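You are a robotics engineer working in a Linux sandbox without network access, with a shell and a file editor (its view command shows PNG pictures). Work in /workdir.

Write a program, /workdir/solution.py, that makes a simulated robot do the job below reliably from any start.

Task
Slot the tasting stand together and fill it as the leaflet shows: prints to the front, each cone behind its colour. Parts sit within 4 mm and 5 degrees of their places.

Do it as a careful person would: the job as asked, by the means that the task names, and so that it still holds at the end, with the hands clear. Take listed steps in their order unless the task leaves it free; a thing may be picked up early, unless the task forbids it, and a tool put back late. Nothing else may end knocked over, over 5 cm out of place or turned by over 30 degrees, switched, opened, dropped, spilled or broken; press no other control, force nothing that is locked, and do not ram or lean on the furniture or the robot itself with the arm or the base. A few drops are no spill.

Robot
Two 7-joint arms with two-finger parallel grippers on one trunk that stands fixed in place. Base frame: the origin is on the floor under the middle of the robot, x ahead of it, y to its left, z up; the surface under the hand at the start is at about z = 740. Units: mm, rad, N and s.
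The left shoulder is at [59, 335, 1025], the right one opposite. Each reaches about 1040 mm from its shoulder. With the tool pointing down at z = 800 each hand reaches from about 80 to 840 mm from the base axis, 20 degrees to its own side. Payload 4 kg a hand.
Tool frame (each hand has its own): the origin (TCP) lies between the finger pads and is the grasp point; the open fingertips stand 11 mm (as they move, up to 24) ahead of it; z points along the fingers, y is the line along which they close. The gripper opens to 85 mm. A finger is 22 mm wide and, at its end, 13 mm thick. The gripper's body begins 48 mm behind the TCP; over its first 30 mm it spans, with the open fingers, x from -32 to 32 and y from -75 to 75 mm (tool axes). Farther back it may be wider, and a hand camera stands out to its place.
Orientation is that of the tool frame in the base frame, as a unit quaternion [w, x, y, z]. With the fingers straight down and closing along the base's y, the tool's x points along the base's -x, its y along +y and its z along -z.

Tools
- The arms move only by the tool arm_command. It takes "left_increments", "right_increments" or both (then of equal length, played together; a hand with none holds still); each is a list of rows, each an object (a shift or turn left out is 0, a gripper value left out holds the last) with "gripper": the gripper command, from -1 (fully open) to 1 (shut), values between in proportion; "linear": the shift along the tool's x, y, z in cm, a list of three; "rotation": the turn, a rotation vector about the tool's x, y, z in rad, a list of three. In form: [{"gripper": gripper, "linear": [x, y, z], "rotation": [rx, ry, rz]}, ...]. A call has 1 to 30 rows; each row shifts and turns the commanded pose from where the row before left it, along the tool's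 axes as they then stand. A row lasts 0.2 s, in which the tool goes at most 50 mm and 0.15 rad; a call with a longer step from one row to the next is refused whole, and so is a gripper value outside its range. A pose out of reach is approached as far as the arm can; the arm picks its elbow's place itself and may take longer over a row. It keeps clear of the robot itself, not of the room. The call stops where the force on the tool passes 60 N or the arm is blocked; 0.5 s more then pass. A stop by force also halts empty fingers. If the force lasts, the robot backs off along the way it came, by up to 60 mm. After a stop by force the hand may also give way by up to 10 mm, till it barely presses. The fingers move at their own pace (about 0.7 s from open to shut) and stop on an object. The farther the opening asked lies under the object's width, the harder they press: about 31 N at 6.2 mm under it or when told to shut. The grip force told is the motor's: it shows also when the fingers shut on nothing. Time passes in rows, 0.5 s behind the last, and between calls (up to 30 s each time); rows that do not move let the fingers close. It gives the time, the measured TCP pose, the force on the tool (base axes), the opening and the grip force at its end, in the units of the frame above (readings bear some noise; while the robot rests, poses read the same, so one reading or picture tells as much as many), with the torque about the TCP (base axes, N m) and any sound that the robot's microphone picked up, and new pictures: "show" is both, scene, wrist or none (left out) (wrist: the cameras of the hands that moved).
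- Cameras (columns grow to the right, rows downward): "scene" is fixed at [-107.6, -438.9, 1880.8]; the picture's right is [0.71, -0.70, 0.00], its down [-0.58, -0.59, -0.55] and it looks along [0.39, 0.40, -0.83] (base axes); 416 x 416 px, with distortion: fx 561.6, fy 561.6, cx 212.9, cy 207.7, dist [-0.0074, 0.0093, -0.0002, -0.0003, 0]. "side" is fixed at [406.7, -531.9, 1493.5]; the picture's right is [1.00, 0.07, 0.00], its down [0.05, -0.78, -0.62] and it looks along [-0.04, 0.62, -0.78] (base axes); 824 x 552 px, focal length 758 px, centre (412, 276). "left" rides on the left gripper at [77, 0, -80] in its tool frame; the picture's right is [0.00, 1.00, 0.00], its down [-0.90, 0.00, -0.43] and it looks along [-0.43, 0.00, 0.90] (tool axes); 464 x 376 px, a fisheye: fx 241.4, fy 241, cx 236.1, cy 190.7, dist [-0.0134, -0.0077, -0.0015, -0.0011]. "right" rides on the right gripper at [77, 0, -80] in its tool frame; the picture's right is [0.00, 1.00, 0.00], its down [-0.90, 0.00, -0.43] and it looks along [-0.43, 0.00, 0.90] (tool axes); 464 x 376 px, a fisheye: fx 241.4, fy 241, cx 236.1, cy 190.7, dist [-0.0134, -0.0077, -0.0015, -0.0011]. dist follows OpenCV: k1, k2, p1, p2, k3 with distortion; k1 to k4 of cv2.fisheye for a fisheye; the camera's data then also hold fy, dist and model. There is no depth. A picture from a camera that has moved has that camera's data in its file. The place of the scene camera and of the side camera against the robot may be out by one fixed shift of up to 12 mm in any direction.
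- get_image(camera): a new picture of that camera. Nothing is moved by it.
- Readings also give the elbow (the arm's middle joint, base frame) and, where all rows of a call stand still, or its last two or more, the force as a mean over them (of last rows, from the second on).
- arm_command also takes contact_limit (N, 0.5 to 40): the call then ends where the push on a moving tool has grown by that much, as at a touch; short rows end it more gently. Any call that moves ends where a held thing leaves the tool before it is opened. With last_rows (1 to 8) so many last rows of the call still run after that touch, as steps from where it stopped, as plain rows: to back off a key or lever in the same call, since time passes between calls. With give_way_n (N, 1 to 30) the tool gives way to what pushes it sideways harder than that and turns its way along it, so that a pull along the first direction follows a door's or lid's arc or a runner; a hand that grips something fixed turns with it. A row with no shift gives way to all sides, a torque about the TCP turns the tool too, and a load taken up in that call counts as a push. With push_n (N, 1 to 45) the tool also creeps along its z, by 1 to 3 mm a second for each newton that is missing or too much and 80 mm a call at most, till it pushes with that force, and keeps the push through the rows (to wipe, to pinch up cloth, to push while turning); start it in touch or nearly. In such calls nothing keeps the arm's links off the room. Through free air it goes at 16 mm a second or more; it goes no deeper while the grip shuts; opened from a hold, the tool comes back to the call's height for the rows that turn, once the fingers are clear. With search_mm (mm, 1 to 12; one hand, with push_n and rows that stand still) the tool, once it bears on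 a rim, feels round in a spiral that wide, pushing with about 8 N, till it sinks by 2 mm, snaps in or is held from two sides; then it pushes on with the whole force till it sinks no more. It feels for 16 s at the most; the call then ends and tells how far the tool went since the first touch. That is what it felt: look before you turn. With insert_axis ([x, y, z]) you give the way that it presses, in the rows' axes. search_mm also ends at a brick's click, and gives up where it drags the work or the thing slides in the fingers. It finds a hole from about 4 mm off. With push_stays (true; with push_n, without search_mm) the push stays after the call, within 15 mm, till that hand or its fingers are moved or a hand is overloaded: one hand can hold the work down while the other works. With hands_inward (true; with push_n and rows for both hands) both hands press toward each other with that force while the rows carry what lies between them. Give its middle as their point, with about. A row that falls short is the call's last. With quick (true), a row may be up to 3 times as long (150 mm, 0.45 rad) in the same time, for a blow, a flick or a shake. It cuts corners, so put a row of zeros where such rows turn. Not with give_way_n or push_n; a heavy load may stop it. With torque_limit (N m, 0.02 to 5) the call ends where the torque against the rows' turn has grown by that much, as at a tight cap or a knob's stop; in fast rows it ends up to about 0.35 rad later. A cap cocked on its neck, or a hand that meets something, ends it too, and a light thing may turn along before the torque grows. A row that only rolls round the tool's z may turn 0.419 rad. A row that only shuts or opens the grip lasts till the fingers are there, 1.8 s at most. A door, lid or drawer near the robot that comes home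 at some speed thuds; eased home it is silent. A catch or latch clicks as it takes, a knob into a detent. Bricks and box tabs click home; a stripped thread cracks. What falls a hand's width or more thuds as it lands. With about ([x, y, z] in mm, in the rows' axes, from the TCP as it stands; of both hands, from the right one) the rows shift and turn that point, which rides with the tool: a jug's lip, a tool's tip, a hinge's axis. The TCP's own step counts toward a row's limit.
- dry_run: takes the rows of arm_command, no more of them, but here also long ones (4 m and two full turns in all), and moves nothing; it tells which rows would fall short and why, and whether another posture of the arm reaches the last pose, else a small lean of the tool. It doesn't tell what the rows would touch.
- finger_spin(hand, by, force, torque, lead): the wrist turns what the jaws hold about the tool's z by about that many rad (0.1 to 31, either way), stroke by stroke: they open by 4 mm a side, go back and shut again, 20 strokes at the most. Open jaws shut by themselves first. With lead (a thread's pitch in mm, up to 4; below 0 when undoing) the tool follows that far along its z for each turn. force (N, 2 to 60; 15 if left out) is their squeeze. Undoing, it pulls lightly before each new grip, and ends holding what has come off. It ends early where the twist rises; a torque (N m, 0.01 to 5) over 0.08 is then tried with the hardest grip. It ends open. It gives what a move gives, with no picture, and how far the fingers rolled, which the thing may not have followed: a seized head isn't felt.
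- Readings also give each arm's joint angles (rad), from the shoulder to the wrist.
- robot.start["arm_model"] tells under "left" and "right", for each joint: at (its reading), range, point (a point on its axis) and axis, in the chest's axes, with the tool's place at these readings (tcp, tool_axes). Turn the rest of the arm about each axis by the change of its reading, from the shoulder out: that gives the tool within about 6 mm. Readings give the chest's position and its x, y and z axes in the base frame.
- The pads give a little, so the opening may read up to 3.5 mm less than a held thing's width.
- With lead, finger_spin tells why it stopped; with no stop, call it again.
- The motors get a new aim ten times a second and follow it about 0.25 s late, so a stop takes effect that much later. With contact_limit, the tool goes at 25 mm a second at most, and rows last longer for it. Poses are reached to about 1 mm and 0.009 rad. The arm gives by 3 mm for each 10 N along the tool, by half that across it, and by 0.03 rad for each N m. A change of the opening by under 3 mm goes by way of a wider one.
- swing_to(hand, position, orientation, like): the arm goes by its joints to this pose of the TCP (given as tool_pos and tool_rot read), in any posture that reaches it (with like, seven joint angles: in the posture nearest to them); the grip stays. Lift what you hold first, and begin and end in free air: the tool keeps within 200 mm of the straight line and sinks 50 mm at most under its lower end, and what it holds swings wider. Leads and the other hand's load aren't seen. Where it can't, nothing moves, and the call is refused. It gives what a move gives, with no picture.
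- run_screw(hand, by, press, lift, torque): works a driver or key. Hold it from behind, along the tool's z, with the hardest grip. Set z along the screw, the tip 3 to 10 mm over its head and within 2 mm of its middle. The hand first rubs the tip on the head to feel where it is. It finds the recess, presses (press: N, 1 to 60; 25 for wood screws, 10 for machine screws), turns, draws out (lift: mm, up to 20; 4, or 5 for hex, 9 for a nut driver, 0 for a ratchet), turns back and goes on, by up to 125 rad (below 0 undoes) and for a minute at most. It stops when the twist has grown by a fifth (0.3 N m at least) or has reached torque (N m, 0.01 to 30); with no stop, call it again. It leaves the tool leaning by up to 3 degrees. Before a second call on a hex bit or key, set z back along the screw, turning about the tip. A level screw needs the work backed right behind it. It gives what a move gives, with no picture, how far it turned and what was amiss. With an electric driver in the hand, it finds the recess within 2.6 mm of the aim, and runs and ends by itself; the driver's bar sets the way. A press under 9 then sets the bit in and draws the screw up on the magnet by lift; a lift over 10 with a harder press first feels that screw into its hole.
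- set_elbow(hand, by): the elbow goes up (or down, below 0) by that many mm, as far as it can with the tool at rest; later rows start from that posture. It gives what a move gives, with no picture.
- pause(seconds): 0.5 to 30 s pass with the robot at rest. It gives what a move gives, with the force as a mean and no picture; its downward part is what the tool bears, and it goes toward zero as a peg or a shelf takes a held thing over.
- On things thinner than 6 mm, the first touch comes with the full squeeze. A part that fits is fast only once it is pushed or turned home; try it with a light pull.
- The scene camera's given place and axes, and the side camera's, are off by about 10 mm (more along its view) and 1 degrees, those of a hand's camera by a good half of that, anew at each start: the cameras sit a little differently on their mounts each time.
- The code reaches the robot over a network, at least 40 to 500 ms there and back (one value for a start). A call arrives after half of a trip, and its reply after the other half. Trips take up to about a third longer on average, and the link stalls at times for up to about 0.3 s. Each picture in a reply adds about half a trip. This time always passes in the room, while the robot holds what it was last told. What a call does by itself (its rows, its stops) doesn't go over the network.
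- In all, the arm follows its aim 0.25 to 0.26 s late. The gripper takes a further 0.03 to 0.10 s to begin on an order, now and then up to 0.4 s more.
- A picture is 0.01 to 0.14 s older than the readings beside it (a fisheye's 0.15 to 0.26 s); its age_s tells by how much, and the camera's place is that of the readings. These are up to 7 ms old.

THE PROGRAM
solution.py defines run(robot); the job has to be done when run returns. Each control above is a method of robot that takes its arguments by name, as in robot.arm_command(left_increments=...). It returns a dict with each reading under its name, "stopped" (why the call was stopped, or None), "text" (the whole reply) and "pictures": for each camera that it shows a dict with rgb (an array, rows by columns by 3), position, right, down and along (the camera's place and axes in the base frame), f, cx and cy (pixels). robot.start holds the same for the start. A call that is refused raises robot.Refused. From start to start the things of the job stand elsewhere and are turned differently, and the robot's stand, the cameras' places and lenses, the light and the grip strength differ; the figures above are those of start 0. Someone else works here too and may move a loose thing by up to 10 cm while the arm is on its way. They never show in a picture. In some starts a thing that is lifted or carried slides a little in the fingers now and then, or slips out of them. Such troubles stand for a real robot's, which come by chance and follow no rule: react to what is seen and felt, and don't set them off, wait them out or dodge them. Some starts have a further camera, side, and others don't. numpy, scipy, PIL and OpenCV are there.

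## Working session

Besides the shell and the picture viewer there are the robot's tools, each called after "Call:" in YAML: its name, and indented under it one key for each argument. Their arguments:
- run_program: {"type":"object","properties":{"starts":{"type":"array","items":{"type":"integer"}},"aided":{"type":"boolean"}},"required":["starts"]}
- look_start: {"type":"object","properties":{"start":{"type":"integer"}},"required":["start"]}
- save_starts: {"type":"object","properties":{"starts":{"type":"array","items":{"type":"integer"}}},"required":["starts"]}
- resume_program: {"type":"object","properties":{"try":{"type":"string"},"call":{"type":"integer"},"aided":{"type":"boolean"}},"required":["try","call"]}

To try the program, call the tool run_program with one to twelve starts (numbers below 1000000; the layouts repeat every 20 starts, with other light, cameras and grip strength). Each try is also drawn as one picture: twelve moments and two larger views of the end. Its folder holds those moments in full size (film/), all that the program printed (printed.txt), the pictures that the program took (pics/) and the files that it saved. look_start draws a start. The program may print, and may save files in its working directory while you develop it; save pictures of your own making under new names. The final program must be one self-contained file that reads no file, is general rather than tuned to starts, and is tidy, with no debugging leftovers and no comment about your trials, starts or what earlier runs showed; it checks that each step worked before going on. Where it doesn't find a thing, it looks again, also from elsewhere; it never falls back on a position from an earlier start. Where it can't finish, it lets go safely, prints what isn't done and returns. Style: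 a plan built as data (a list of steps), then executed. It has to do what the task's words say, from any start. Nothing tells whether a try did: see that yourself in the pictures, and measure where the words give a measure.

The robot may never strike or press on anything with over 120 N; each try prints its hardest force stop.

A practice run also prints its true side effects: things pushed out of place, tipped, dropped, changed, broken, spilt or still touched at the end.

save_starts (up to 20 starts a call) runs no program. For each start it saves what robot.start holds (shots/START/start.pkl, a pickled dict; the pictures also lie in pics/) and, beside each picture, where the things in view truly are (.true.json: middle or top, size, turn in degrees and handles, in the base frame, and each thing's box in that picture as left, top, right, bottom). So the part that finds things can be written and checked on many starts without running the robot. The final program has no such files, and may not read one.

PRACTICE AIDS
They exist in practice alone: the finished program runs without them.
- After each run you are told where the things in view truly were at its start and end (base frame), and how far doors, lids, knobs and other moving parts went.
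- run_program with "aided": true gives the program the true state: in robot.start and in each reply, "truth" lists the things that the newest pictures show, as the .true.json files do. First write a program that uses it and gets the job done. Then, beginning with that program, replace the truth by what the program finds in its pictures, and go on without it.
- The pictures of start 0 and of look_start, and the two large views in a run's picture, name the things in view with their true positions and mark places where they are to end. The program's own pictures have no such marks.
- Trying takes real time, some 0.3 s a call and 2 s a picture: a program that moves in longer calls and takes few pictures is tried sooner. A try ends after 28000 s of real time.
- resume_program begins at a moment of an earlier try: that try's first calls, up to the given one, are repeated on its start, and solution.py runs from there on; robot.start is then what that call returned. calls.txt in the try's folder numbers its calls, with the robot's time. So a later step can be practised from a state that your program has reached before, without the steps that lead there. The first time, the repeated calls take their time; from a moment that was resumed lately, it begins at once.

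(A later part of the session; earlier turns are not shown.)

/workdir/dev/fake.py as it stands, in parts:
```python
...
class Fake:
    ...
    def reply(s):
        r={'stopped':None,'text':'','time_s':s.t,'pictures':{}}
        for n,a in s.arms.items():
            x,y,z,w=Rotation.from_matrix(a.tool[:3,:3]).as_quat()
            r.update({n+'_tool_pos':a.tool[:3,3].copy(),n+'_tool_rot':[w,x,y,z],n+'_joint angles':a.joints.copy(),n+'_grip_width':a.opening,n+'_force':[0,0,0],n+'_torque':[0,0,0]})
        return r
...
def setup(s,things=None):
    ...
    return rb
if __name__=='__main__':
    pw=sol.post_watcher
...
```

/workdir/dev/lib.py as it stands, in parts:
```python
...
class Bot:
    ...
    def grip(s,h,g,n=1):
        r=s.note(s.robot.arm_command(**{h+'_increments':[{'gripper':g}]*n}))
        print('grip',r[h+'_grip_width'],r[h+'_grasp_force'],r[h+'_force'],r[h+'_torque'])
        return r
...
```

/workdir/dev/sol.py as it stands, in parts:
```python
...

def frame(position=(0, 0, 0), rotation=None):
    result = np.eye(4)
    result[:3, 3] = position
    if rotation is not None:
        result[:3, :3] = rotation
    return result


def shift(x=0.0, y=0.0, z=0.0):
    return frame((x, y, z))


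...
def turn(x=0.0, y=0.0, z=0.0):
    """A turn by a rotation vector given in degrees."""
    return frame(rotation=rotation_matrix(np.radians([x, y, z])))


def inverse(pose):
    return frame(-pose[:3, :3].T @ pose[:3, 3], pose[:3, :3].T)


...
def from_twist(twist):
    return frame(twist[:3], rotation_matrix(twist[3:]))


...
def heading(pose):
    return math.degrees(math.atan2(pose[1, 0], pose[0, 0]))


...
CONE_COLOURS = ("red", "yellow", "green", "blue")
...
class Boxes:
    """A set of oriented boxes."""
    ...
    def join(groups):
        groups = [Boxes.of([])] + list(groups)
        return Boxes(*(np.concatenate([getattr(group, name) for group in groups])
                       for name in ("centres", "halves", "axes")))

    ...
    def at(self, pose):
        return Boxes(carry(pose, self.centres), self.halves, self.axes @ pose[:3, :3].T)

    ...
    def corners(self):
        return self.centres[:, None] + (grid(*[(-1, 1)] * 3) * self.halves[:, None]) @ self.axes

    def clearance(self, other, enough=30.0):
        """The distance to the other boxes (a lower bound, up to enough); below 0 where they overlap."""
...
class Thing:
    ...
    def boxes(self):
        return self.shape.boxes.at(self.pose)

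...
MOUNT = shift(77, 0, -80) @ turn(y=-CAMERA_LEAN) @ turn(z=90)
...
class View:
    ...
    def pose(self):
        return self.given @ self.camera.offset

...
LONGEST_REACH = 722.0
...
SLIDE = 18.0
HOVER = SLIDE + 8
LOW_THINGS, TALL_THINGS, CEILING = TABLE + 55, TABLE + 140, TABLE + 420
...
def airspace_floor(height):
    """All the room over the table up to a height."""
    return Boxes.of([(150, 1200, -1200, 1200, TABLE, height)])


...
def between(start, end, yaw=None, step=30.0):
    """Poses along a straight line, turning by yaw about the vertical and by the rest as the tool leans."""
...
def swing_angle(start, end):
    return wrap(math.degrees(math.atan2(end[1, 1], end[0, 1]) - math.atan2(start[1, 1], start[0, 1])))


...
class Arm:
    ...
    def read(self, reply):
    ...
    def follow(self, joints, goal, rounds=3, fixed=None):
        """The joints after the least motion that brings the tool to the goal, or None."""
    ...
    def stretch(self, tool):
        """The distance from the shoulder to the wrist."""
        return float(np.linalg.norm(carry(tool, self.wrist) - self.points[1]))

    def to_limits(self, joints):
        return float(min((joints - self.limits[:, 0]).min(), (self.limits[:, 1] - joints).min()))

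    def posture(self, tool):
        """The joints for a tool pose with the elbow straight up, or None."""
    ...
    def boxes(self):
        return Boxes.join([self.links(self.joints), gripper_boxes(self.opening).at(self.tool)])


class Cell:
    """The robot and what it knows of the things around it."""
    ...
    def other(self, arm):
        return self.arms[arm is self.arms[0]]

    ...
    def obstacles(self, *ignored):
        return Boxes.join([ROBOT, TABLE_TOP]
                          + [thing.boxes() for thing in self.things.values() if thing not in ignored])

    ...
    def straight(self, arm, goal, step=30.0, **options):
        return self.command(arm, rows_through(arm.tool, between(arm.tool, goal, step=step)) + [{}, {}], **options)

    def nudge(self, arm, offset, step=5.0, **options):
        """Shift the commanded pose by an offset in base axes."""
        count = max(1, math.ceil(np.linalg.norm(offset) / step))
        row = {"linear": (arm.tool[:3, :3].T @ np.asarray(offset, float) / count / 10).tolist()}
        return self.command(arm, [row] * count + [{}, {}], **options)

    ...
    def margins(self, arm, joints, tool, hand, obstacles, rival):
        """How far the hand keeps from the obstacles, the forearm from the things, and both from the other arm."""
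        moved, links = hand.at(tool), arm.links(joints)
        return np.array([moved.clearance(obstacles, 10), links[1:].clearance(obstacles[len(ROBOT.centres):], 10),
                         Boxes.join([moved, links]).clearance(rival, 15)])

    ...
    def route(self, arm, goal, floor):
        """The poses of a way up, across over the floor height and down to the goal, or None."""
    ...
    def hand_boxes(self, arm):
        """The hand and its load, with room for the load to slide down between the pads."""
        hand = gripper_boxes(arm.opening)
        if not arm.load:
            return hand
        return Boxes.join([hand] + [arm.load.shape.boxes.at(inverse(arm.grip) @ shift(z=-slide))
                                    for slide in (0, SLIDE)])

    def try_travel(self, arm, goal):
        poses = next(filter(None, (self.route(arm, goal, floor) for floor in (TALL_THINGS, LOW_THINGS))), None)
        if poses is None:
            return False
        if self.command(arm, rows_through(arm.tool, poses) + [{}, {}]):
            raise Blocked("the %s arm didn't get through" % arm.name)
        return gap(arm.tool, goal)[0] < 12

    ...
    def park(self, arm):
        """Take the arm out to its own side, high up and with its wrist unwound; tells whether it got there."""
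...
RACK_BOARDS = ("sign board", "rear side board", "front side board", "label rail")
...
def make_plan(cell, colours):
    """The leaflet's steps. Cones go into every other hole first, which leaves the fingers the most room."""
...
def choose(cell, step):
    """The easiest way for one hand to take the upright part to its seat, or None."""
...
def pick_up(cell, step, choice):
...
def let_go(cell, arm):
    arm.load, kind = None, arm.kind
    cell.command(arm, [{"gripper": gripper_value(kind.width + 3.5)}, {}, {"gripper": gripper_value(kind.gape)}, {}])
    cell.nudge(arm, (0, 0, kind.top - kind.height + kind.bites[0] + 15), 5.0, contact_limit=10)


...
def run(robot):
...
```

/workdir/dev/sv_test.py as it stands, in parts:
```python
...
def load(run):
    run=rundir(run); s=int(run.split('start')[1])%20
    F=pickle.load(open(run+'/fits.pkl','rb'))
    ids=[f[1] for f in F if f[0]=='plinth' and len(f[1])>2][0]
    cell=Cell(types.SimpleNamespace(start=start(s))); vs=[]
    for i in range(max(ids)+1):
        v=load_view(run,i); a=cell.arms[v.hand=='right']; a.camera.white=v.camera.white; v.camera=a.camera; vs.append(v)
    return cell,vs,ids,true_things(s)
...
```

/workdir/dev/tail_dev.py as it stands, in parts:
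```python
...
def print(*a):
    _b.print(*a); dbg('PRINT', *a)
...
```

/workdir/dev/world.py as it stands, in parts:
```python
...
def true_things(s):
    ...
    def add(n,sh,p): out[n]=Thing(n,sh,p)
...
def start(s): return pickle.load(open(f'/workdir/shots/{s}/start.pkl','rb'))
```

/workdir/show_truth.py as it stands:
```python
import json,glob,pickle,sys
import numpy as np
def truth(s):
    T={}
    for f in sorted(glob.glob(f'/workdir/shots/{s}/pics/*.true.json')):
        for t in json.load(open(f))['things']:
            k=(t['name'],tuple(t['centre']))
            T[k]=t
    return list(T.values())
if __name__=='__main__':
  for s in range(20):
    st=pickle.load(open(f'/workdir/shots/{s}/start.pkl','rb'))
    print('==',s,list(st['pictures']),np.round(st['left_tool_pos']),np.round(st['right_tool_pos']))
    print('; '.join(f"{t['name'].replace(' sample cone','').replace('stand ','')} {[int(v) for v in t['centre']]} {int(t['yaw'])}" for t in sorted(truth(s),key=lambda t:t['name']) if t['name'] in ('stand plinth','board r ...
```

```bash
cd /workdir/dev; cat world.py; cat plan_test.py | head -60; cat ../runs/043_start91/pics/354_right.json; for r in 022_start51 027_start71; do grep -A12 "STEP yellow" ../runs/$r/log.txt | grep -v fit# | cut -c1-220; done
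```

```text
import sys,pickle,json,glob,types
sys.path.insert(0,'/workdir/dev'); sys.path.insert(0,'/workdir')
from sol import *
from show_truth import truth
def true_things(s):
    T={}
    for t in truth(s): T.setdefault(t['name'],[]).append(t)
    def P(t,z): return shift(t['centre'][0],t['centre'][1],z)@turn(z=t['yaw'])
    out={}
    def add(n,sh,p): out[n]=Thing(n,sh,p)
    pl=P(T['stand plinth'][0],740); add('plinth',PLINTH,pl)
    sg=P(T['sign board'][0],746); add('sign board',SIGN,sg)
    add('rack',RACK,sg@shift(0,-63,-6)); add('rear side board',SIDE,sg@shift(y=-42)); add('front side board',SIDE,sg@shift(y=-84)); add('label rail',make_rail(CONE_COLOURS),sg@shift(y=-126))
    sh=P(T['cone shelf'][0],754); add('cone shelf',SHELF,sh); add('shelf rest',SHELF_REST,sh@shift(z=-14))
    for c in CONE_COLOURS:
        t=T[c+' sample cone'][0]; add(c+' cone',Cone(c),shift(*t['centre'][:2],755.5))
    add('carrier',CARRIER,P(T['cone carrier'][0],740)@turn(z=90))
    add('toothpick pot',Pot(),shift(*T['toothpick pot'][0]['centre'][:2],740))
    L=[t for t in T.get('leaflet',[]) if abs(t['centre'][1]-pl[1,3])<150]
    if L: add('leaflet',LEAFLET,P(L[0],740)@shift(y=-96.5))
    else: add('leaflet',LEAFLET,shift({16:871,19:796}.get(s,pl[0,3]+240)-96.5,pl[1,3],740)@turn(z=-90))
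    return out
def start(s): return pickle.load(open(f'/workdir/shots/{s}/start.pkl','rb'))
from world import *
for s in range(20):
    cell=Cell(types.SimpleNamespace(start=start(s))); cell.things=true_things(s); t=time.process_time(); out=[]
    for step in make_plan((SLOT_X,-SLOT_X),CONE_COLOURS):
        c=choose(cell,step)
        lean=None if c is None else round(math.degrees(math.asin(c.grip[2,0]*-1)))
        out.append('%s:%s'%(step.part[:3],'NONE' if c is None else '%s%+d/%.1f'%(c.arm.name[0],lean,c.cost)))
        cell.things[step.part].pose=cell.things['plinth'].pose@step.seat
    print(s,' '.join(out),'%.0fs'%(time.process_time()-t))
{"position": [213.7, -488.1, 1023.7], "right": [-0.9407, 0.3393, -0.0003], "down": [0.2378, 0.6599, 0.7128], "along": [0.2421, 0.6704, -0.7014], "f": 241.4, "cx": 236.1, "cy": 190.7, "fy": 241.0, "dist": [-0.0134, -0.0077, -0.0015, -0.0011], "model": "fisheye", "age_s": 0.239}STEP yellow cone
   choice right 9.4 [ 0.26  0.   -0.97] 33.0
#270 696s arm_c r 13  [290.3, -284.0, 920.1] F [0.1, -0.6, -0.6] T [0.03, -0.02, -0.02] w 56.8 0.1 q [0.0, 0.2, -0.2, 2.1, 0.1, 1.1, -0.0] 
#271 697s arm_c r 2  [290.4, -283.9, 920.2] F [0.4, 0.3, -0.2] T [0.02, 0.0, 0.0] w 56.8 0.0 q  
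look 74 right [290.5 -283.9 920.1|14.8 t14.8]
#272 700s arm_c r 5 {'contact_limit': 6} [288.7, -284.2, 898.6] F [0.0, 0.0, -0.7] T [0.0, 0.02, 0.04] w 56.8 0.1 q  
STEP yellow cone
   choice right 9.6 [ 0.26  0.   -0.97] 33.0
#248 750s arm_c r 13  [291.6, -284.3, 920.0] F [-0.9, -0.2, -0.8] T [0.02, -0.01, 0.0] w 56.5 0.0 q [0.0, 0.2, -0.2, 2.1, 0.1, 1.1, -0.0] 
#249 752s arm_c r 2  [291.7, -284.2, 920.1] F [0.1, 0.3, 0.3] T [-0.02, 0.01, 0.0] w 56.5 0.0 q  
look 68 right [291.7 -283.9 920.2|14.8 t14.8]
#250 755s arm_c r 5 {'contact_limit': 6} [288.0, -285.0, 898.5] F [-0.8, -0.3, 0.1] T [-0.01, -0.02, -0.04] w 56.5 0.1 q  
```

```bash
cd /workdir/dev; export OMP_NUM_THREADS=1; cat > route_test.py <<'E'
from fake import *
import sol
s=91
rb=setup(s); T=true_things(s)
for t in T.values():
    if t.name=='label rail': t.shape._h,t.shape._w=50,6
    if isinstance(t.shape,Cone): t.shape._h,t.shape._w=105,45
    if isinstance(t.shape,Pot): t.shape._h,t.shape._w=45,28
T['plinth'].pose=shift(float(sys.argv[1]),float(sys.argv[2]),740)@turn(z=float(sys.argv[3]))
cell=Cell(rb); rb.cell=cell; cell.things=T; cell.calibrated=True
plan=make_plan(cell,CONE_COLOURS)
for step in plan[:7]:
    T[step.part].pose=T['plinth'].pose@step.seat; cell.placed.add(step.part)
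for a in cell.arms: cell.park(a)
step=plan[7]; part=T[step.part]
c=choose(cell,step); arm=c.arm
print(arm.name,c.cost,c.grip[:3,2],c.grip[:3,3],heading(c.take),heading(c.seat))
sol.borne_out=lambda *a,**k:True
pick_up(cell,step,c)
target=T['plinth'].pose@c.seat
goal=shift(z=step.kind.depth+HOVER)@target@arm.grip
print('from',arm.tool[:3,3],heading(arm.tool),arm.joints.round(2),'goal',goal[:3,3],heading(goal),arm.posture(goal),arm.stretch(goal))
hand=cell.hand_boxes(arm); obs=cell.obstacles(arm.load)
for z in range(0,200,10): print(z,round(hand.at(shift(z=z)@goal).clearance(obs),1),end='; ')
print(); print('route',cell.route(arm,goal,TALL_THINGS) is not None,cell.route(arm,goal,LOW_THINGS) is not None)
E
python3 route_test.py 414 -80 146; python3 route_test.py 414 -78 146; python3 route_test.py 413 -78 146.3
python3 - <<'E'
import json,glob,sys
sys.path.insert(0,'/workdir/dev')
from sol import *
for f in sorted(glob.glob('/workdir/runs/043_start91/pics/*right.json'))[-24:]:
    p=json.load(open(f)); t=frame(p['position'],np.array([p['right'],p['down'],p['along']]).T)@inverse(MOUNT)
    print(f[-14:],t[:3,3].round(1),round(heading(t)),t[:3,2].round(2))
E
```

```text
right 8.175862991982575 [ 0.5        0.        -0.8660254] [ -5.17766607   0.         108.9679807 ] 150.0 45.0
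from [ 291.48399035 -287.58883304  949.4679807 ] -29.999999999999993 [-0.38  0.34 -0.37  1.97 -0.13  1.32 -0.45] goal [ 430.70696472 -109.16786177  979.9679807 ] 11.0 [ 0.44418409  0.72421844  0.          1.14357313 -0.12801228  1.78171929
 -0.24701603] 625.4127920272523
0 8.0; 10 18.0; 20 18.5; 30 18.5; 40 18.5; 50 27.2; 60 27.2; 70 27.2; 80 30.0; 90 30.0; 100 30.0; 110 30.0; 120 30.0; 130 30.0; 140 30.0; 150 30.0; 160 30.0; 170 30.0; 180 30.0; 190 30.0; 
route False False
right 8.175862991982575 [ 0.5        0.        -0.8660254] [ -5.17766607   0.         108.9679807 ] 150.0 45.0
from [ 291.48399035 -287.58883304  949.4679807 ] -29.999999999999993 [-0.38  0.34 -0.37  1.97 -0.13  1.32 -0.45] goal [ 430.70696472 -107.16786177  979.9679807 ] 11.0 [ 0.44729568  0.72638619  0.          1.13939427 -0.12961012  1.78333087
 -0.25030032] 626.2294135144434
0 8.0; 10 18.0; 20 18.5; 30 18.5; 40 18.5; 50 27.2; 60 27.2; 70 27.2; 80 30.0; 90 30.0; 100 30.0; 110 30.0; 120 30.0; 130 30.0; 140 30.0; 150 30.0; 160 30.0; 170 30.0; 180 30.0; 190 30.0; 
route False False
right 8.17586299198258 [ 0.5        0.        -0.8660254] [ -5.17766607   0.         108.9679807 ] 150.0 45.0
from [ 291.48399035 -287.58883304  949.4679807 ] -29.999999999999993 [-0.38  0.34 -0.37  1.97 -0.13  1.32 -0.45] goal [ 429.85945758 -107.07998488  979.9679807 ] 11.300000000000002 [ 0.44941793  0.72508707  0.          1.14189849 -0.12803324  1.78251895
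 -0.24711951] 625.7484162290668
0 8.0; 10 18.0; 20 18.5; 30 18.5; 40 18.5; 50 27.2; 60 27.2; 70 27.2; 80 30.0; 90 30.0; 100 30.0; 110 30.0; 120 30.0; 130 30.0; 140 30.0; 150 30.0; 160 30.0; 170 30.0; 180 30.0; 190 30.0; 
route False False
316_right.json [ 281.  -290.8 1045.2] -150 [-0.15 -0.09 -0.98]
318_right.json [ 222.5 -286.3  995.6] -180 [ 0.14  0.   -0.99]
321_right.json [ 250.1 -393.4  974.7] -110 [ 0.11  0.32 -0.94]
323_right.json [ 247.2 -180.9  976. ] 110 [ 0.12 -0.32 -0.94]
327_right.json [ 293.2 -290.7  921.2] -30 [-0.44  0.26 -0.86]
329_right.json [ 291.7 -290.4  898.1] -30 [-0.43  0.26 -0.87]
350_right.json [ 281.9 -290.8 1044.5] -150 [-0.16 -0.09 -0.98]
352_right.json [ 219.6 -286.1  995.2] 180 [ 0.14  0.   -0.99]
354_right.json [ 247.5 -394.3  974.8] -110 [ 0.12  0.32 -0.94]
357_right.json [ 250.9 -181.8  978. ] 110 [ 0.11 -0.32 -0.94]
360_right.json [ 291.  -288.2  920.1] 12 [-0.47 -0.05 -0.88]
362_right.json [ 292.  -288.9  899.4] 12 [-0.48 -0.05 -0.88]
384_right.json [ 279.7 -289.  1043.7] -150 [-0.15 -0.08 -0.98]
386_right.json [ 220.6 -286.1  995.9] -180 [ 0.14 -0.   -0.99]
388_right.json [ 247.8 -392.4  977.5] -110 [ 0.12  0.32 -0.94]
390_right.json [ 247.1 -182.   975.4] 110 [ 0.12 -0.32 -0.94]
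394_right.json [ 291.  -291.6  920.8] -30 [-0.43  0.27 -0.86]
396_right.json [ 290.5 -293.1  899. ] -29 [-0.42  0.27 -0.87]
417_right.json [ 282.  -289.9 1047.2] -150 [-0.15 -0.08 -0.99]
419_right.json [ 220.4 -284.4  992.5] -180 [ 0.13 -0.   -0.99]
421_right.json [ 246.4 -392.2  975.9] -110 [ 0.12  0.32 -0.94]
423_right.json [ 247.7 -180.6  978.3] 110 [ 0.12 -0.32 -0.94]
427_right.json [ 290.8 -290.7  921.4] -28 [-0.45  0.26 -0.85]
429_right.json [ 290.  -290.6  898.4] -28 [-0.45  0.26 -0.85]
```

```bash
cd /workdir/dev; export OMP_NUM_THREADS=1; cat >> route_test.py <<'E'
start_=arm.tool; beneath=Boxes.join([obs,airspace_floor(LOW_THINGS)]); scene=hand,obs,cell.other(arm).boxes()
print('sign top',T['sign board'].boxes().corners[...,2].max(),'load low',hand.at(goal).corners[...,2].min())
for up in range(0,271,30):
    row=[]
    for down in range(0,271,30):
        first,last=shift(z=up)@start_,shift(z=down)@goal
        if arm.stretch(last)>LONGEST_REACH: row.append('reach'); continue
        if last[2,3]>CEILING or first[2,3]>CEILING: row.append('ceil'); continue
        across=between(first,last,swing_angle(start_,goal))
        row.append('%.0f/%.0f'%(min(hand.at(p).clearance(beneath) for p in across),max(arm.stretch(p) for p in across)))
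    print(up,row)
E
python3 route_test.py 414 -80 146
```

```text
right 8.175862991982575 [ 0.5        0.        -0.8660254] [ -5.17766607   0.         108.9679807 ] 150.0 45.0
from [ 291.48399035 -287.58883304  949.4679807 ] -29.999999999999993 [-0.38  0.34 -0.37  1.97 -0.13  1.32 -0.45] goal [ 430.70696472 -109.16786177  979.9679807 ] 11.0 [ 0.44418409  0.72421844  0.          1.14357313 -0.12801228  1.78171929
 -0.24701603] 625.4127920272523
0 8.0; 10 18.0; 20 18.5; 30 18.5; 40 18.5; 50 27.2; 60 27.2; 70 27.2; 80 30.0; 90 30.0; 100 30.0; 110 30.0; 120 30.0; 130 30.0; 140 30.0; 150 30.0; 160 30.0; 170 30.0; 180 30.0; 190 30.0; 
route False False
sign top 933.0 load low 853.0
0 ['-17/625', '-17/637', '-12/649', '-12/663', '4/678', '16/693', '17/710', 'reach', 'reach', 'reach']
30 ['-17/625', '-17/637', '-7/649', '-10/663', '12/678', '25/693', '28/710', 'reach', 'reach', 'reach']
60 ['-17/625', '-15/637', '-7/649', '-5/663', '12/678', '30/693', '30/710', 'reach', 'reach', 'reach']
90 ['-17/625', '-8/637', '-7/649', '2/663', '21/678', '30/693', '30/710', 'reach', 'reach', 'reach']
120 ['-18/625', '-7/637', '-7/649', '10/663', '29/678', '30/693', '30/710', 'reach', 'reach', 'reach']
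150 ['-18/625', '-12/637', '-5/649', '14/663', '30/678', '30/693', '30/710', 'reach', 'reach', 'reach']
180 ['-15/625', '-12/637', '-0/649', '17/663', '30/678', '30/693', '30/710', 'reach', 'reach', 'reach']
210 ['-9/625', '-7/637', '7/649', '20/663', '30/678', '30/693', '30/710', 'reach', 'reach', 'reach']
240 ['ceil', 'ceil', 'ceil', 'ceil', 'ceil', 'ceil', 'ceil', 'reach', 'reach', 'reach']
270 ['ceil', 'ceil', 'ceil', 'ceil', 'ceil', 'ceil', 'ceil', 'reach', 'reach', 'reach']
```

```bash
cd /workdir/dev; export OMP_NUM_THREADS=1; cat >> route_test.py <<'E'
least=cell.margins(arm,arm.joints,start_,*scene)-2; least[0]=min(least[0],hand.at(goal).clearance(obs)-2); print('least',least, arm.limits.round(2).tolist())
for up,down in ((0,150),(60,120),(120,120)):
    first,last=shift(z=up)@start_,shift(z=down)@goal
    j=arm.joints; print('---',up,down)
    for p in (between(start_,first) if up else [])+between(first,last,swing_angle(start_,goal))+between(last,goal):
        j=arm.follow(j,p,5)
        if j is None: print('follow fails',p[:3,3]); break
        print(p[:3,3].round(),j.round(2),round(arm.to_limits(j),2),cell.margins(arm,j,p,*scene).round(1))
E
python3 route_test.py 414 -80 146 | tail -62
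```

```text
route False False
sign top 933.0 load low 853.0
0 ['-17/625', '-17/637', '-12/649', '-12/663', '4/678', '16/693', '17/710', 'reach', 'reach', 'reach']
30 ['-17/625', '-17/637', '-7/649', '-10/663', '12/678', '25/693', '28/710', 'reach', 'reach', 'reach']
60 ['-17/625', '-15/637', '-7/649', '-5/663', '12/678', '30/693', '30/710', 'reach', 'reach', 'reach']
90 ['-17/625', '-8/637', '-7/649', '2/663', '21/678', '30/693', '30/710', 'reach', 'reach', 'reach']
120 ['-18/625', '-7/637', '-7/649', '10/663', '29/678', '30/693', '30/710', 'reach', 'reach', 'reach']
150 ['-18/625', '-12/637', '-5/649', '14/663', '30/678', '30/693', '30/710', 'reach', 'reach', 'reach']
180 ['-15/625', '-12/637', '-0/649', '17/663', '30/678', '30/693', '30/710', 'reach', 'reach', 'reach']
210 ['-9/625', '-7/637', '7/649', '20/663', '30/678', '30/693', '30/710', 'reach', 'reach', 'reach']
240 ['ceil', 'ceil', 'ceil', 'ceil', 'ceil', 'ceil', 'ceil', 'reach', 'reach', 'reach']
270 ['ceil', 'ceil', 'ceil', 'ceil', 'ceil', 'ceil', 'ceil', 'reach', 'reach', 'reach']
least [-4.5  8.  13. ] [[-3.05, 3.05], [-2.2, 2.2], [-3.05, 3.05], [0.03, 2.53], [-3.05, 3.05], [-2.04, 2.04], [-3.05, 3.05]]
--- 0 150
[ 305. -270.  968.] [-0.33  0.35 -0.4   1.88 -0.12  1.39 -0.48] 0.65 [10 10 15]
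[ 319. -252.  986.] [-0.27  0.37 -0.42  1.79 -0.11  1.46 -0.51] 0.58 [10 10 15]
[ 333. -234. 1004.] [-0.21  0.4  -0.45  1.69 -0.1   1.54 -0.53] 0.5 [10 10 15]
[ 347. -216. 1022.] [-0.15  0.43 -0.47  1.59 -0.08  1.62 -0.55] 0.42 [10 10 15]
[ 361. -198. 1040.] [-0.09  0.46 -0.49  1.48 -0.06  1.7  -0.56] 0.34 [10 10 15]
[ 375. -181. 1058.] [-0.03  0.5  -0.51  1.36 -0.04  1.79 -0.57] 0.26 [10 10 15]
[ 389. -163. 1076.] [ 0.03  0.55 -0.53  1.22 -0.01  1.88 -0.58] 0.16 [10 10 15]
[ 403. -145. 1094.] [ 0.1   0.61 -0.54  1.08  0.02  1.98 -0.57] 0.06 [10 10 15]
[ 417. -127. 1112.] [ 0.18  0.67 -0.55  0.91  0.06  2.09 -0.56] -0.05 [10 10 15]
[ 431. -109. 1130.] [ 0.26  0.74 -0.55  0.7   0.11  2.23 -0.53] -0.18 [10 10 15]
[ 431. -109. 1100.] [ 0.24  0.74 -0.55  0.82  0.11  2.12 -0.52] -0.08 [10 10 15]
[ 431. -109. 1070.] [ 0.22  0.74 -0.55  0.92  0.11  2.03 -0.52] 0.01 [10 10 15]
[ 431. -109. 1040.] [ 0.21  0.75 -0.55  1.    0.12  1.94 -0.51] 0.1 [10 10 15]
[ 431. -109. 1010.] [ 0.2   0.77 -0.55  1.07  0.13  1.86 -0.5 ] 0.18 [10 10 15]
[ 431. -109.  980.] [ 0.19  0.79 -0.54  1.13  0.14  1.78 -0.5 ] 0.26 [ 8. 10. 15.]
--- 60 120
[ 291. -288.  979.] [-0.39  0.29 -0.37  1.91 -0.14  1.42 -0.46] 0.62 [10 10 15]
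[ 291. -288. 1009.] [-0.4   0.25 -0.37  1.86 -0.15  1.51 -0.46] 0.53 [10 10 15]
[ 307. -268. 1020.] [-0.33  0.29 -0.41  1.78 -0.14  1.56 -0.5 ] 0.49 [10 10 15]
[ 322. -248. 1030.] [-0.27  0.33 -0.44  1.69 -0.13  1.6  -0.53] 0.44 [10 10 15]
[ 338. -228. 1040.] [-0.2   0.38 -0.47  1.6  -0.1   1.65 -0.55] 0.39 [10 10 15]
[ 353. -208. 1050.] [-0.13  0.43 -0.49  1.5  -0.08  1.71 -0.57] 0.33 [10 10 15]
[ 369. -188. 1060.] [-0.07  0.48 -0.52  1.39 -0.05  1.78 -0.58] 0.27 [10 10 15]
[ 384. -169. 1070.] [ 0.    0.54 -0.53  1.27 -0.02  1.85 -0.58] 0.19 [10 10 15]
[ 400. -149. 1080.] [ 0.08  0.6  -0.55  1.14  0.02  1.93 -0.58] 0.11 [10 10 15]
[ 415. -129. 1090.] [ 0.15  0.66 -0.56  0.99  0.06  2.02 -0.56] 0.02 [10 10 15]
[ 431. -109. 1100.] [ 0.24  0.74 -0.56  0.82  0.11  2.12 -0.53] -0.08 [10 10 15]
[ 431. -109. 1070.] [ 0.22  0.74 -0.56  0.92  0.12  2.03 -0.52] 0.01 [10 10 15]
[ 431. -109. 1040.] [ 0.2   0.75 -0.56  1.    0.12  1.94 -0.51] 0.1 [10 10 15]
[ 431. -109. 1010.] [ 0.19  0.77 -0.56  1.07  0.13  1.86 -0.51] 0.18 [10 10 15]
[ 431. -109.  980.] [ 0.19  0.79 -0.55  1.13  0.14  1.78 -0.5 ] 0.26 [ 8. 10. 15.]
--- 120 120
[ 291. -288.  979.] [-0.39  0.29 -0.37  1.91 -0.14  1.42 -0.46] 0.62 [10 10 15]
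[ 291. -288. 1009.] [-0.4   0.25 -0.37  1.86 -0.15  1.51 -0.46] 0.53 [10 10 15]
[ 291. -288. 1039.] [-0.41  0.22 -0.37  1.79 -0.16  1.61 -0.47] 0.43 [10 10 15]
[ 291. -288. 1069.] [-0.41  0.19 -0.37  1.73 -0.17  1.71 -0.48] 0.34 [10 10 15]
[ 309. -265. 1073.] [-0.34  0.24 -0.42  1.65 -0.16  1.72 -0.52] 0.32 [10 10 15]
[ 326. -243. 1077.] [-0.26  0.3  -0.46  1.57 -0.14  1.75 -0.55] 0.29 [10 10 15]
[ 344. -221. 1081.] [-0.18  0.37 -0.49  1.48 -0.11  1.79 -0.57] 0.26 [10 10 15]
[ 361. -198. 1085.] [-0.1   0.43 -0.52  1.37 -0.07  1.83 -0.59] 0.21 [10 10 15]
[ 378. -176. 1089.] [-0.02  0.51 -0.54  1.26 -0.03  1.88 -0.6 ] 0.16 [10 10 15]
[ 396. -154. 1092.] [ 0.06  0.58 -0.55  1.13  0.01  1.95 -0.59] 0.09 [10 10 15]
[ 413. -131. 1096.] [ 0.14  0.66 -0.56  0.99  0.06  2.03 -0.57] 0.01 [10 10 15]
[ 431. -109. 1100.] [ 0.23  0.74 -0.57  0.82  0.12  2.12 -0.53] -0.08 [10 10 15]
[ 431. -109. 1070.] [ 0.21  0.74 -0.57  0.92  0.12  2.03 -0.52] 0.01 [10 10 15]
[ 431. -109. 1040.] [ 0.2   0.75 -0.57  1.    0.13  1.94 -0.52] 0.1 [10 10 15]
[ 431. -109. 1010.] [ 0.19  0.77 -0.57  1.07  0.14  1.86 -0.51] 0.18 [10 10 15]
[ 431. -109.  980.] [ 0.18  0.79 -0.56  1.13  0.15  1.78 -0.51] 0.26 [ 8. 10. 15.]
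```

```bash
cd /workdir/dev; export OMP_NUM_THREADS=1; cat > fake2.py <<'E'
"""kinematic stand-in for whole jobs on varied layouts: fake2.py mode seed..."""
from fake import *
import sol, time
def vary(T,mode,rng):
    groups={'plinth':['plinth'],'rack':['rack',*RACK_BOARDS],'shelf':['cone shelf','shelf rest'],'carrier':['carrier']+[c+' cone' for c in CONE_COLOURS],'pot':['toothpick pot']}
    for g,names in groups.items():
        for _ in range(60):
            c=T[names[0]].pose[:3,3]
            if mode=='tiny': d,a=rng.normal(0,1.5,2),rng.normal(0,.4)
            elif mode=='turn': d,a=rng.uniform(-25,25,2),(rng.uniform(-180,180) if g in('plinth','pot') else rng.uniform(-8,8))
            else: d,a=rng.uniform(-60,60,2),rng.uniform(-12,12)
            M=shift(*d)@shift(*c)@turn(z=a)@shift(*-c)
            mine=Boxes.join(T[n].boxes().at(M) for n in names); others=Boxes.join(t.boxes() for n,t in T.items() if n not in names)
            if mode=='tiny' or (mine.clearance(others)>(22 if g=='pot' else 12) and mine.corners[...,0].min()>205):
                for n in names: T[n].pose=M@T[n].pose
                break
class Fake2(Fake):
    def arm_command(s,left_increments=None,right_increments=None,**k):
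        n='left' if left_increments else 'right'; a=s.arms[n]; rows=left_increments or right_increments; s.calls+=1
        assert 0<len(rows)<=30
        mine=s.cell.arms[n=='right']; stopped=None
        for row in rows:
            l=np.array(row.get('linear',[0,0,0]))*10; r=np.array(row.get('rotation',[0,0,0]))
            assert np.linalg.norm(l)<=50 and np.linalg.norm(r)<=0.15,row
            a.tool=a.tool@from_twist(np.r_[l,r]); j=a.follow(a.joints,a.tool,8)
            if j is None or a.to_limits(j)<0: s.limits.append((s.step,n,np.round(a.joints,2).tolist(),round(a.stretch(a.tool))))
            if j is not None: a.joints=j
            if 'gripper' in row:
                o=85*(1-row['gripper'])/2
                a.opening=o if o>1 else s.width
            s.t+=.2
        s.t+=.8
        return s.reply()
_close=sol.close_on; _perform=sol.perform; _let=sol.let_go; _lower=sol.lower
def job(mode,seed):
    s=seed%20; rng=np.random.default_rng(seed); T=true_things(s); vary(T,mode,rng)
    rb=Fake2(start(s)); rb.limits=[]; rb.step=None; out=[]
    def survey(cell):
        rb.cell=cell; cell.things=T; cell.calibrated=True
        for a in cell.arms: cell.park(a)
        return CONE_COLOURS
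    def close_on(cell,arm,kind,*a): rb.width=kind.width; return _close(cell,arm,kind,*a)
    def perform(cell,step):
        rb.step=step.part; t=time.process_time()
        try: return _perform(cell,step)
        finally: rb.slow=max(getattr(rb,'slow',(0,'')),(round(time.process_time()-t),step.part))
    def lower(cell,step,arm,target):
        r=_lower(cell,step,arm,target); cell.nudge(arm,(0,0,target[2,3]-arm.load.pose[2,3])) if step.kind.press else None; return r
    def put_back(cell,arm):
        part=arm.load; over=shift(z=arm.kind.lift+SLIDE)@arm.source@arm.grip
        if not any(cell.park(m) and cell.try_travel(arm,over) for m in (cell.other(arm),arm)): out.append('NO WAY BACK')
        cell.straight(arm,arm.source@arm.grip); sol.let_go(cell,arm)
    sol.survey=survey; sol.close_on=close_on; sol.perform=perform; sol.lower=lower; sol.put_back=put_back
    sol.Cell.look=lambda self,arm: None
    sol.borne_out=lambda *a,**k:True
    sol.face_front=lambda *a:None
    sol.find_stray=lambda *a:[None]
    sol.inspect=lambda *a:None
    sol.print=lambda m: out.append(m); sol._tb=traceback
    t=time.process_time(); p=T['plinth'].pose.copy()
    sol.run(rb)
    print(mode,seed,'[%.0f %.0f %.0f]'%(*p[:2,3],heading(p)),'OK ' if 'built' in out[-1] else 'FAIL','sim %.0fs cpu %.0fs'%(rb.t,time.process_time()-t),rb.slow,sorted(set(out[:-1])) or '',len(out)-1 or '',rb.limits[:1] or '',flush=True)
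if __name__=='__main__':
    for seed in map(int,sys.argv[2:]): job(sys.argv[1],seed)
E
(timeout 500 python3 fake2.py tiny 11 31 0 1 2 3 > /tmp/f1 2>&1 & timeout 500 python3 fake2.py turn 0 1 2 3 4 5 > /tmp/f2 2>&1; wait); cat /tmp/f1 /tmp/f2 | cut -c1-330
```

```text
tiny 11 [414 -78 146] FAIL sim 533s cpu 158s (122, 'yellow cone') ['Stopped: no free way for the right arm.', 'Trying the yellow cone again: no free way for the right arm.'] 9 
tiny 31 [413 -80 146] FAIL sim 535s cpu 170s (137, 'yellow cone') ['Stopped: no free way for the right arm.', 'Trying the yellow cone again: no free way for the right arm.'] 9 
tiny 0 [402 -9 -92] FAIL sim 532s cpu 101s (57, 'blue cone') ['NO WAY BACK', 'Stopped: no free way for the right arm.', 'Trying the blue cone again: no free way for the right arm.'] 14 [('blue cone', 'right', [-0.63, 0.94, -1.78, 1.99, 0.91, 1.48, 3.05], 408)]
tiny 1 [551 -30 -84] OK  sim 476s cpu 34s (8, 'yellow cone')   
turn 0 [409 -21 103] OK  sim 503s cpu 62s (12, 'yellow cone')   
turn 1 [526 -18 -70] OK  sim 477s cpu 40s (9, 'yellow cone')   
turn 2 [388 -19 -23] OK  sim 548s cpu 92s (18, 'yellow cone')   
turn 3 [584 -82 -110] OK  sim 533s cpu 66s (18, 'toothpick pot')   
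turn 4 [499 -60 76] OK  sim 493s cpu 59s (11, 'yellow cone')   
turn 5 [595 4 -82] OK  sim 494s cpu 57s (18, 'toothpick pot')   
```

```bash
cd /workdir/dev; export OMP_NUM_THREADS=1; cat > dbg0.py <<'E'
from fake2 import *
_tt=Cell.try_travel
def tt(self,arm,goal):
    j0=arm.joints.copy(); p=arm.tool.copy(); t=time.process_time(); r=_tt(self,arm,goal)
    if self.robot.step in sys.argv[3:]: print(self.robot.step,arm.name,'L' if arm.load else '-',p[:3,3].round(),round(heading(p)),j0.round(1),'->',goal[:3,3].round(),round(heading(goal)),goal[2,2].round(2),r,arm.joints.round(1) if r else '', '%.1fs'%(time.process_time()-t))
    return r
Cell.try_travel=tt; sol.ATTEMPTS=2
job(sys.argv[1],int(sys.argv[2]))
E
timeout 300 python3 dbg0.py tiny 0 "yellow cone" "blue cone" | cut -c1-230 | head -60
python3 - <<'E'
import re,glob,numpy as np
q=[]
for f in glob.glob('/workdir/runs/0[23]*/log.txt'):
    for m in re.finditer(r'q \[([^\]]+)\]',open(f).read()): q.append([float(x) for x in m.group(1).split(',')])
q=np.array(q); print(len(q)); print(np.percentile(np.abs(q),[50,90,99,99.9,100],axis=0).round(2))
E
```

```text
yellow cone right - [420. -36. 913.] -2 [ 0.5  0.5 -0.3  1.6  0.2  1.  -0.9] -> [ 303. -241.  920.] -30 -0.87 True [-0.2  0.4 -0.3  2.  -0.2  1.2 -0.5] 0.1s
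yellow cone right L [ 303. -241.  949.] -30 [-0.2  0.4 -0.3  1.9 -0.2  1.3 -0.5] -> [418.  20. 980.] 133 -0.87 False  4.5s
yellow cone left - [ 420.   97. 1001.] 90 [-0.2  0.3 -0.4  2.  -0.7  0.9 -1.3] -> [ 290.  640. 1090.] 50 -1.0 True [-0.9  0.2  0.   1.5 -0.   1.4  0.1] 0.1s
yellow cone right L [ 303. -241.  949.] -30 [-0.2  0.4 -0.3  1.9 -0.2  1.3 -0.5] -> [418.  20. 980.] 133 -0.87 True [ 0.6  0.8 -0.9  1.4  1.   1.7  0.8] 0.2s
yellow cone left - [ 290.  640. 1090.] 50 [-0.9  0.2  0.   1.5 -0.   1.4  0.1] -> [ 488.  132. 1001.] 60 -0.77 True [-0.1  0.6 -0.3  1.4 -0.5  1.4 -1.1] 0.1s
blue cone right - [418.  20. 934.] 133 [ 0.6  0.8 -0.9  1.4  1.   1.6  0.7] -> [ 373. -228.  920.] -105 -1.0 True [-0.6  1.  -1.7  2.   1.   1.5  3. ] 0.1s
blue cone right L [ 373. -228.  951.] -105 [-0.6  1.  -1.8  2.   0.9  1.5  3. ] -> [418. -89. 981.] 28 -1.0 False  0.2s
blue cone left - [ 488.  132. 1001.] 60 [-0.1  0.6 -0.3  1.4 -0.5  1.4 -1.1] -> [ 290.  640. 1090.] 50 -1.0 True [-0.9  0.2  0.   1.5 -0.   1.4  0.1] 0.1s
blue cone right L [ 373. -228.  951.] -105 [-0.6  1.  -1.8  2.   0.9  1.5  3. ] -> [418. -89. 981.] 28 -1.0 False  0.2s
blue cone right L [ 373. -228.  951.] -105 [-0.6  1.  -1.8  2.   0.9  1.5  3. ] -> [ 290. -640. 1090.] -50 -1.0 False  0.1s
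blue cone right L [ 373. -228.  951.] -105 [-0.6  1.  -1.8  2.   0.9  1.5  3. ] -> [ 290. -640. 1090.] -110 -1.0 False  0.1s
blue cone right L [ 373. -228.  951.] -105 [-0.6  1.  -1.8  2.   0.9  1.5  3. ] -> [ 290. -640. 1090.] 10 -1.0 False  0.1s
blue cone right L [ 373. -228.  951.] -105 [-0.6  1.  -1.8  2.   0.9  1.5  3. ] -> [ 290. -640. 1090.] -170 -1.0 False  0.1s
blue cone right L [ 373. -228.  951.] -105 [-0.6  1.  -1.8  2.   0.9  1.5  3. ] -> [ 290. -640. 1090.] 70 -1.0 False  0.1s
blue cone right L [ 373. -228.  951.] -105 [-0.6  1.  -1.8  2.   0.9  1.5  3. ] -> [ 400. -560. 1090.] -50 -1.0 False  0.1s
blue cone right L [ 373. -228.  951.] -105 [-0.6  1.  -1.8  2.   0.9  1.5  3. ] -> [ 400. -560. 1090.] -110 -1.0 False  0.1s
blue cone right L [ 373. -228.  951.] -105 [-0.6  1.  -1.8  2.   0.9  1.5  3. ] -> [ 400. -560. 1090.] 10 -1.0 False  0.1s
blue cone right L [ 373. -228.  951.] -105 [-0.6  1.  -1.8  2.   0.9  1.5  3. ] -> [ 400. -560. 1090.] -170 -1.0 False  0.1s
blue cone right L [ 373. -228.  951.] -105 [-0.6  1.  -1.8  2.   0.9  1.5  3. ] -> [ 400. -560. 1090.] 70 -1.0 False  0.1s
blue cone right L [ 373. -228.  951.] -105 [-0.6  1.  -1.8  2.   0.9  1.5  3. ] -> [ 450. -400. 1090.] -50 -1.0 False  0.1s
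blue cone right L [ 373. -228.  951.] -105 [-0.6  1.  -1.8  2.   0.9  1.5  3. ] -> [ 450. -400. 1090.] -110 -1.0 False  0.1s
blue cone right L [ 373. -228.  951.] -105 [-0.6  1.  -1.8  2.   0.9  1.5  3. ] -> [ 450. -400. 1090.] 10 -1.0 False  0.1s
blue cone right L [ 373. -228.  951.] -105 [-0.6  1.  -1.8  2.   0.9  1.5  3. ] -> [ 450. -400. 1090.] -170 -1.0 False  0.1s
blue cone right L [ 373. -228.  951.] -105 [-0.6  1.  -1.8  2.   0.9  1.5  3. ] -> [ 450. -400. 1090.] 70 -1.0 False  0.1s
blue cone right L [ 373. -228.  951.] -105 [-0.6  1.  -1.8  2.   0.9  1.5  3. ] -> [418. -89. 981.] 28 -1.0 False  0.2s
blue cone right L [ 373. -228.  951.] -105 [-0.6  1.  -1.8  2.   0.9  1.5  3. ] -> [418. -89. 981.] 28 -1.0 False  0.1s
blue cone right L [ 373. -228.  951.] -105 [-0.6  1.  -1.8  2.   0.9  1.5  3. ] -> [418. -89. 981.] 28 -1.0 False  0.1s
blue cone right L [ 373. -228.  951.] -105 [-0.6  1.  -1.8  2.   0.9  1.5  3. ] -> [ 290. -640. 1090.] -50 -1.0 False  0.1s
blue cone right L [ 373. -228.  951.] -105 [-0.6  1.  -1.8  2.   0.9  1.5  3. ] -> [ 290. -640. 1090.] -110 -1.0 False  0.1s
blue cone right L [ 373. -228.  951.] -105 [-0.6  1.  -1.8  2.   0.9  1.5  3. ] -> [ 290. -640. 1090.] 10 -1.0 False  0.1s
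blue cone right L [ 373. -228.  951.] -105 [-0.6  1.  -1.8  2.   0.9  1.5  3. ] -> [ 290. -640. 1090.] -170 -1.0 False  0.1s
blue cone right L [ 373. -228.  951.] -105 [-0.6  1.  -1.8  2.   0.9  1.5  3. ] -> [ 290. -640. 1090.] 70 -1.0 False  0.1s
blue cone right L [ 373. -228.  951.] -105 [-0.6  1.  -1.8  2.   0.9  1.5  3. ] -> [ 400. -560. 1090.] -50 -1.0 False  0.1s
blue cone right L [ 373. -228.  951.] -105 [-0.6  1.  -1.8  2.   0.9  1.5  3. ] -> [ 400. -560. 1090.] -110 -1.0 False  0.1s
blue cone right L [ 373. -228.  951.] -105 [-0.6  1.  -1.8  2.   0.9  1.5  3. ] -> [ 400. -560. 1090.] 10 -1.0 False  0.1s
blue cone right L [ 373. -228.  951.] -105 [-0.6  1.  -1.8  2.   0.9  1.5  3. ] -> [ 400. -560. 1090.] -170 -1.0 False  0.1s
blue cone right L [ 373. -228.  951.] -105 [-0.6  1.  -1.8  2.   0.9  1.5  3. ] -> [ 400. -560. 1090.] 70 -1.0 False  0.1s
blue cone right L [ 373. -228.  951.] -105 [-0.6  1.  -1.8  2.   0.9  1.5  3. ] -> [ 450. -400. 1090.] -50 -1.0 False  0.1s
blue cone right L [ 373. -228.  951.] -105 [-0.6  1.  -1.8  2.   0.9  1.5  3. ] -> [ 450. -400. 1090.] -110 -1.0 False  0.1s
blue cone right L [ 373. -228.  951.] -105 [-0.6  1.  -1.8  2.   0.9  1.5  3. ] -> [ 450. -400. 1090.] 10 -1.0 False  0.1s
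blue cone right L [ 373. -228.  951.] -105 [-0.6  1.  -1.8  2.   0.9  1.5  3. ] -> [ 450. -400. 1090.] -170 -1.0 False  0.1s
blue cone right L [ 373. -228.  951.] -105 [-0.6  1.  -1.8  2.   0.9  1.5  3. ] -> [ 450. -400. 1090.] 70 -1.0 False  0.1s
blue cone right L [ 373. -228.  951.] -105 [-0.6  1.  -1.8  2.   0.9  1.5  3. ] -> [418. -89. 981.] 28 -1.0 False  0.2s
blue cone right L [ 373. -228.  951.] -105 [-0.6  1.  -1.8  2.   0.9  1.5  3. ] -> [ 373. -228.  969.] -105 -1.0 False  0.2s
blue cone right L [ 373. -228.  951.] -105 [-0.6  1.  -1.8  2.   0.9  1.5  3. ] -> [ 290. -640. 1090.] -50 -1.0 False  0.1s
blue cone right L [ 373. -228.  951.] -105 [-0.6  1.  -1.8  2.   0.9  1.5  3. ] -> [ 290. -640. 1090.] -110 -1.0 False  0.1s
blue cone right L [ 373. -228.  951.] -105 [-0.6  1.  -1.8  2.   0.9  1.5  3. ] -> [ 290. -640. 1090.] 10 -1.0 False  0.1s
blue cone right L [ 373. -228.  951.] -105 [-0.6  1.  -1.8  2.   0.9  1.5  3. ] -> [ 290. -640. 1090.] -170 -1.0 False  0.1s
blue cone right L [ 373. -228.  951.] -105 [-0.6  1.  -1.8  2.   0.9  1.5  3. ] -> [ 290. -640. 1090.] 70 -1.0 False  0.1s
blue cone right L [ 373. -228.  951.] -105 [-0.6  1.  -1.8  2.   0.9  1.5  3. ] -> [ 400. -560. 1090.] -50 -1.0 False  0.1s
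blue cone right L [ 373. -228.  951.] -105 [-0.6  1.  -1.8  2.   0.9  1.5  3. ] -> [ 400. -560. 1090.] -110 -1.0 False  0.1s
blue cone right L [ 373. -228.  951.] -105 [-0.6  1.  -1.8  2.   0.9  1.5  3. ] -> [ 400. -560. 1090.] 10 -1.0 False  0.1s
blue cone right L [ 373. -228.  951.] -105 [-0.6  1.  -1.8  2.   0.9  1.5  3. ] -> [ 400. -560. 1090.] -170 -1.0 False  0.1s
blue cone right L [ 373. -228.  951.] -105 [-0.6  1.  -1.8  2.   0.9  1.5  3. ] -> [ 400. -560. 1090.] 70 -1.0 False  0.1s
blue cone right L [ 373. -228.  951.] -105 [-0.6  1.  -1.8  2.   0.9  1.5  3. ] -> [ 450. -400. 1090.] -50 -1.0 False  0.1s
blue cone right L [ 373. -228.  951.] -105 [-0.6  1.  -1.8  2.   0.9  1.5  3. ] -> [ 450. -400. 1090.] -110 -1.0 False  0.1s
blue cone right L [ 373. -228.  951.] -105 [-0.6  1.  -1.8  2.   0.9  1.5  3. ] -> [ 450. -400. 1090.] 10 -1.0 False  0.1s
blue cone right L [ 373. -228.  951.] -105 [-0.6  1.  -1.8  2.   0.9  1.5  3. ] -> [ 450. -400. 1090.] -170 -1.0 False  0.1s
blue cone right L [ 373. -228.  951.] -105 [-0.6  1.  -1.8  2.   0.9  1.5  3. ] -> [ 450. -400. 1090.] 70 -1.0 False  0.1s
blue cone right - [ 373. -228.  907.] -105 [-0.6  1.  -1.7  2.1  1.   1.4  3. ] -> [ 290. -640. 1090.] -50 -1.0 True [-1.6  0.3 -0.9  1.5  0.2  1.5 -0.2] 0.2s
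8672
[[0.4 0.6 0.4 1.5 0.3 1.2 0.8]
 [1.  1.  1.  2.  0.8 1.5 2. ]
 [2.1 1.2 2.1 2.3 1.1 1.8 2.8]
 [2.9 1.4 2.5 2.4 1.4 2.  3. ]
 [3.  1.6 2.7 2.4 2.  2.1 3.1]]
```

```bash
cd /workdir; grep -l "set_elbow" runs/*/solution.py dev/*.py dev/bak/*/*.py 2>/dev/null | head; grep -h "set_elbow" runs/*/calls.txt | head -5; for f in $(grep -l set_elbow runs/*/calls.txt | head -3); do d=$(dirname $f); echo $d; grep -h -B1 "set_e" $d/log.txt $d/printed.txt 2>/dev/null | head -12 | cut -c1-300; done; cat dev/kin_test.py | head -40
```

```text
from geo import *
sys.path.insert(0,'/workdir'); from show_truth import truth
st=pickle.load(open('/workdir/shots/0/start.pkl','rb'))
def fk(h,q,st=st):
    m=st['arm_model'][h]; T=np.eye(4); A=[];P=[]
    for a,p,q0,qi in zip(m['axis'],m['point'],m['at'],q):
        a=unit(a);p=np.array(p)+st['chest position']; A.append(T[:3,:3]@a);P.append(carry(T,p))
        R=rotation_matrix(a*(qi-q0)); T=T@frame(p-R@p,R)
    T=T@frame(np.array(m['tcp'])+st['chest position'],np.array(m['tool_axes']).T)
    A=np.array(A);P=np.array(P)
    return T,np.vstack([np.cross(A,T[:3,3]-P).T,A.T])
def tp(r,h): return frame(r[h+'_tool_pos'],qR(r[h+'_tool_rot']))
for run,SS in(('5',S5),('6',S)):
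  prev={}
  for i,s in enumerate(SS[:26]):
    h=s['cam']
    if h not in('left','right'): continue
    r=s['read'];q=np.array(r[h+'_joint angles']);T=tp(r,h)
    if h in prev and run=='5':
        q0,T0=prev[h];qq=q0.copy();F0=fk(h,q0)[0];F1=fk(h,q)[0];w=rotation_vector(F1@inverse(F0))
        for t in np.linspace(0,1,40):
            G=frame(F0[:3,3]*(1-t)+F1[:3,3]*t,rotation_matrix(w*t)@F0[:3,:3])
            for k in range(2):
                F,J=fk(h,qq);qq+=np.linalg.pinv(J)@np.r_[G[:3,3]-F[:3,3],rotation_vector(G@inverse(F))]
        if i in(1,2,3,12,13,14,18,19,20,21,22,25,26): print(i,h,'fk err %.1f'%gap(fk(h,q)[0],T)[0],'dq',(q-q0).round(2),'pred-act',(qq-q).round(2))
    prev[h]=q,T
for s in range(20):
    T=truth(s);g=[t for t in T if t['name']=='sign board'][0];F=inverse(shift(*g['centre'])@turn(z=g['yaw']))
    print(s,[tuple(carry(F,t['centre'])[:2].round().astype(int).tolist()) for t in T if t['name'] in('side board','label rail')],''.join(t['name'][0] for t in sorted([t for t in T if 'sample' in t['name']],key=lambda t:t['centre'][0])),end=' | ')
```

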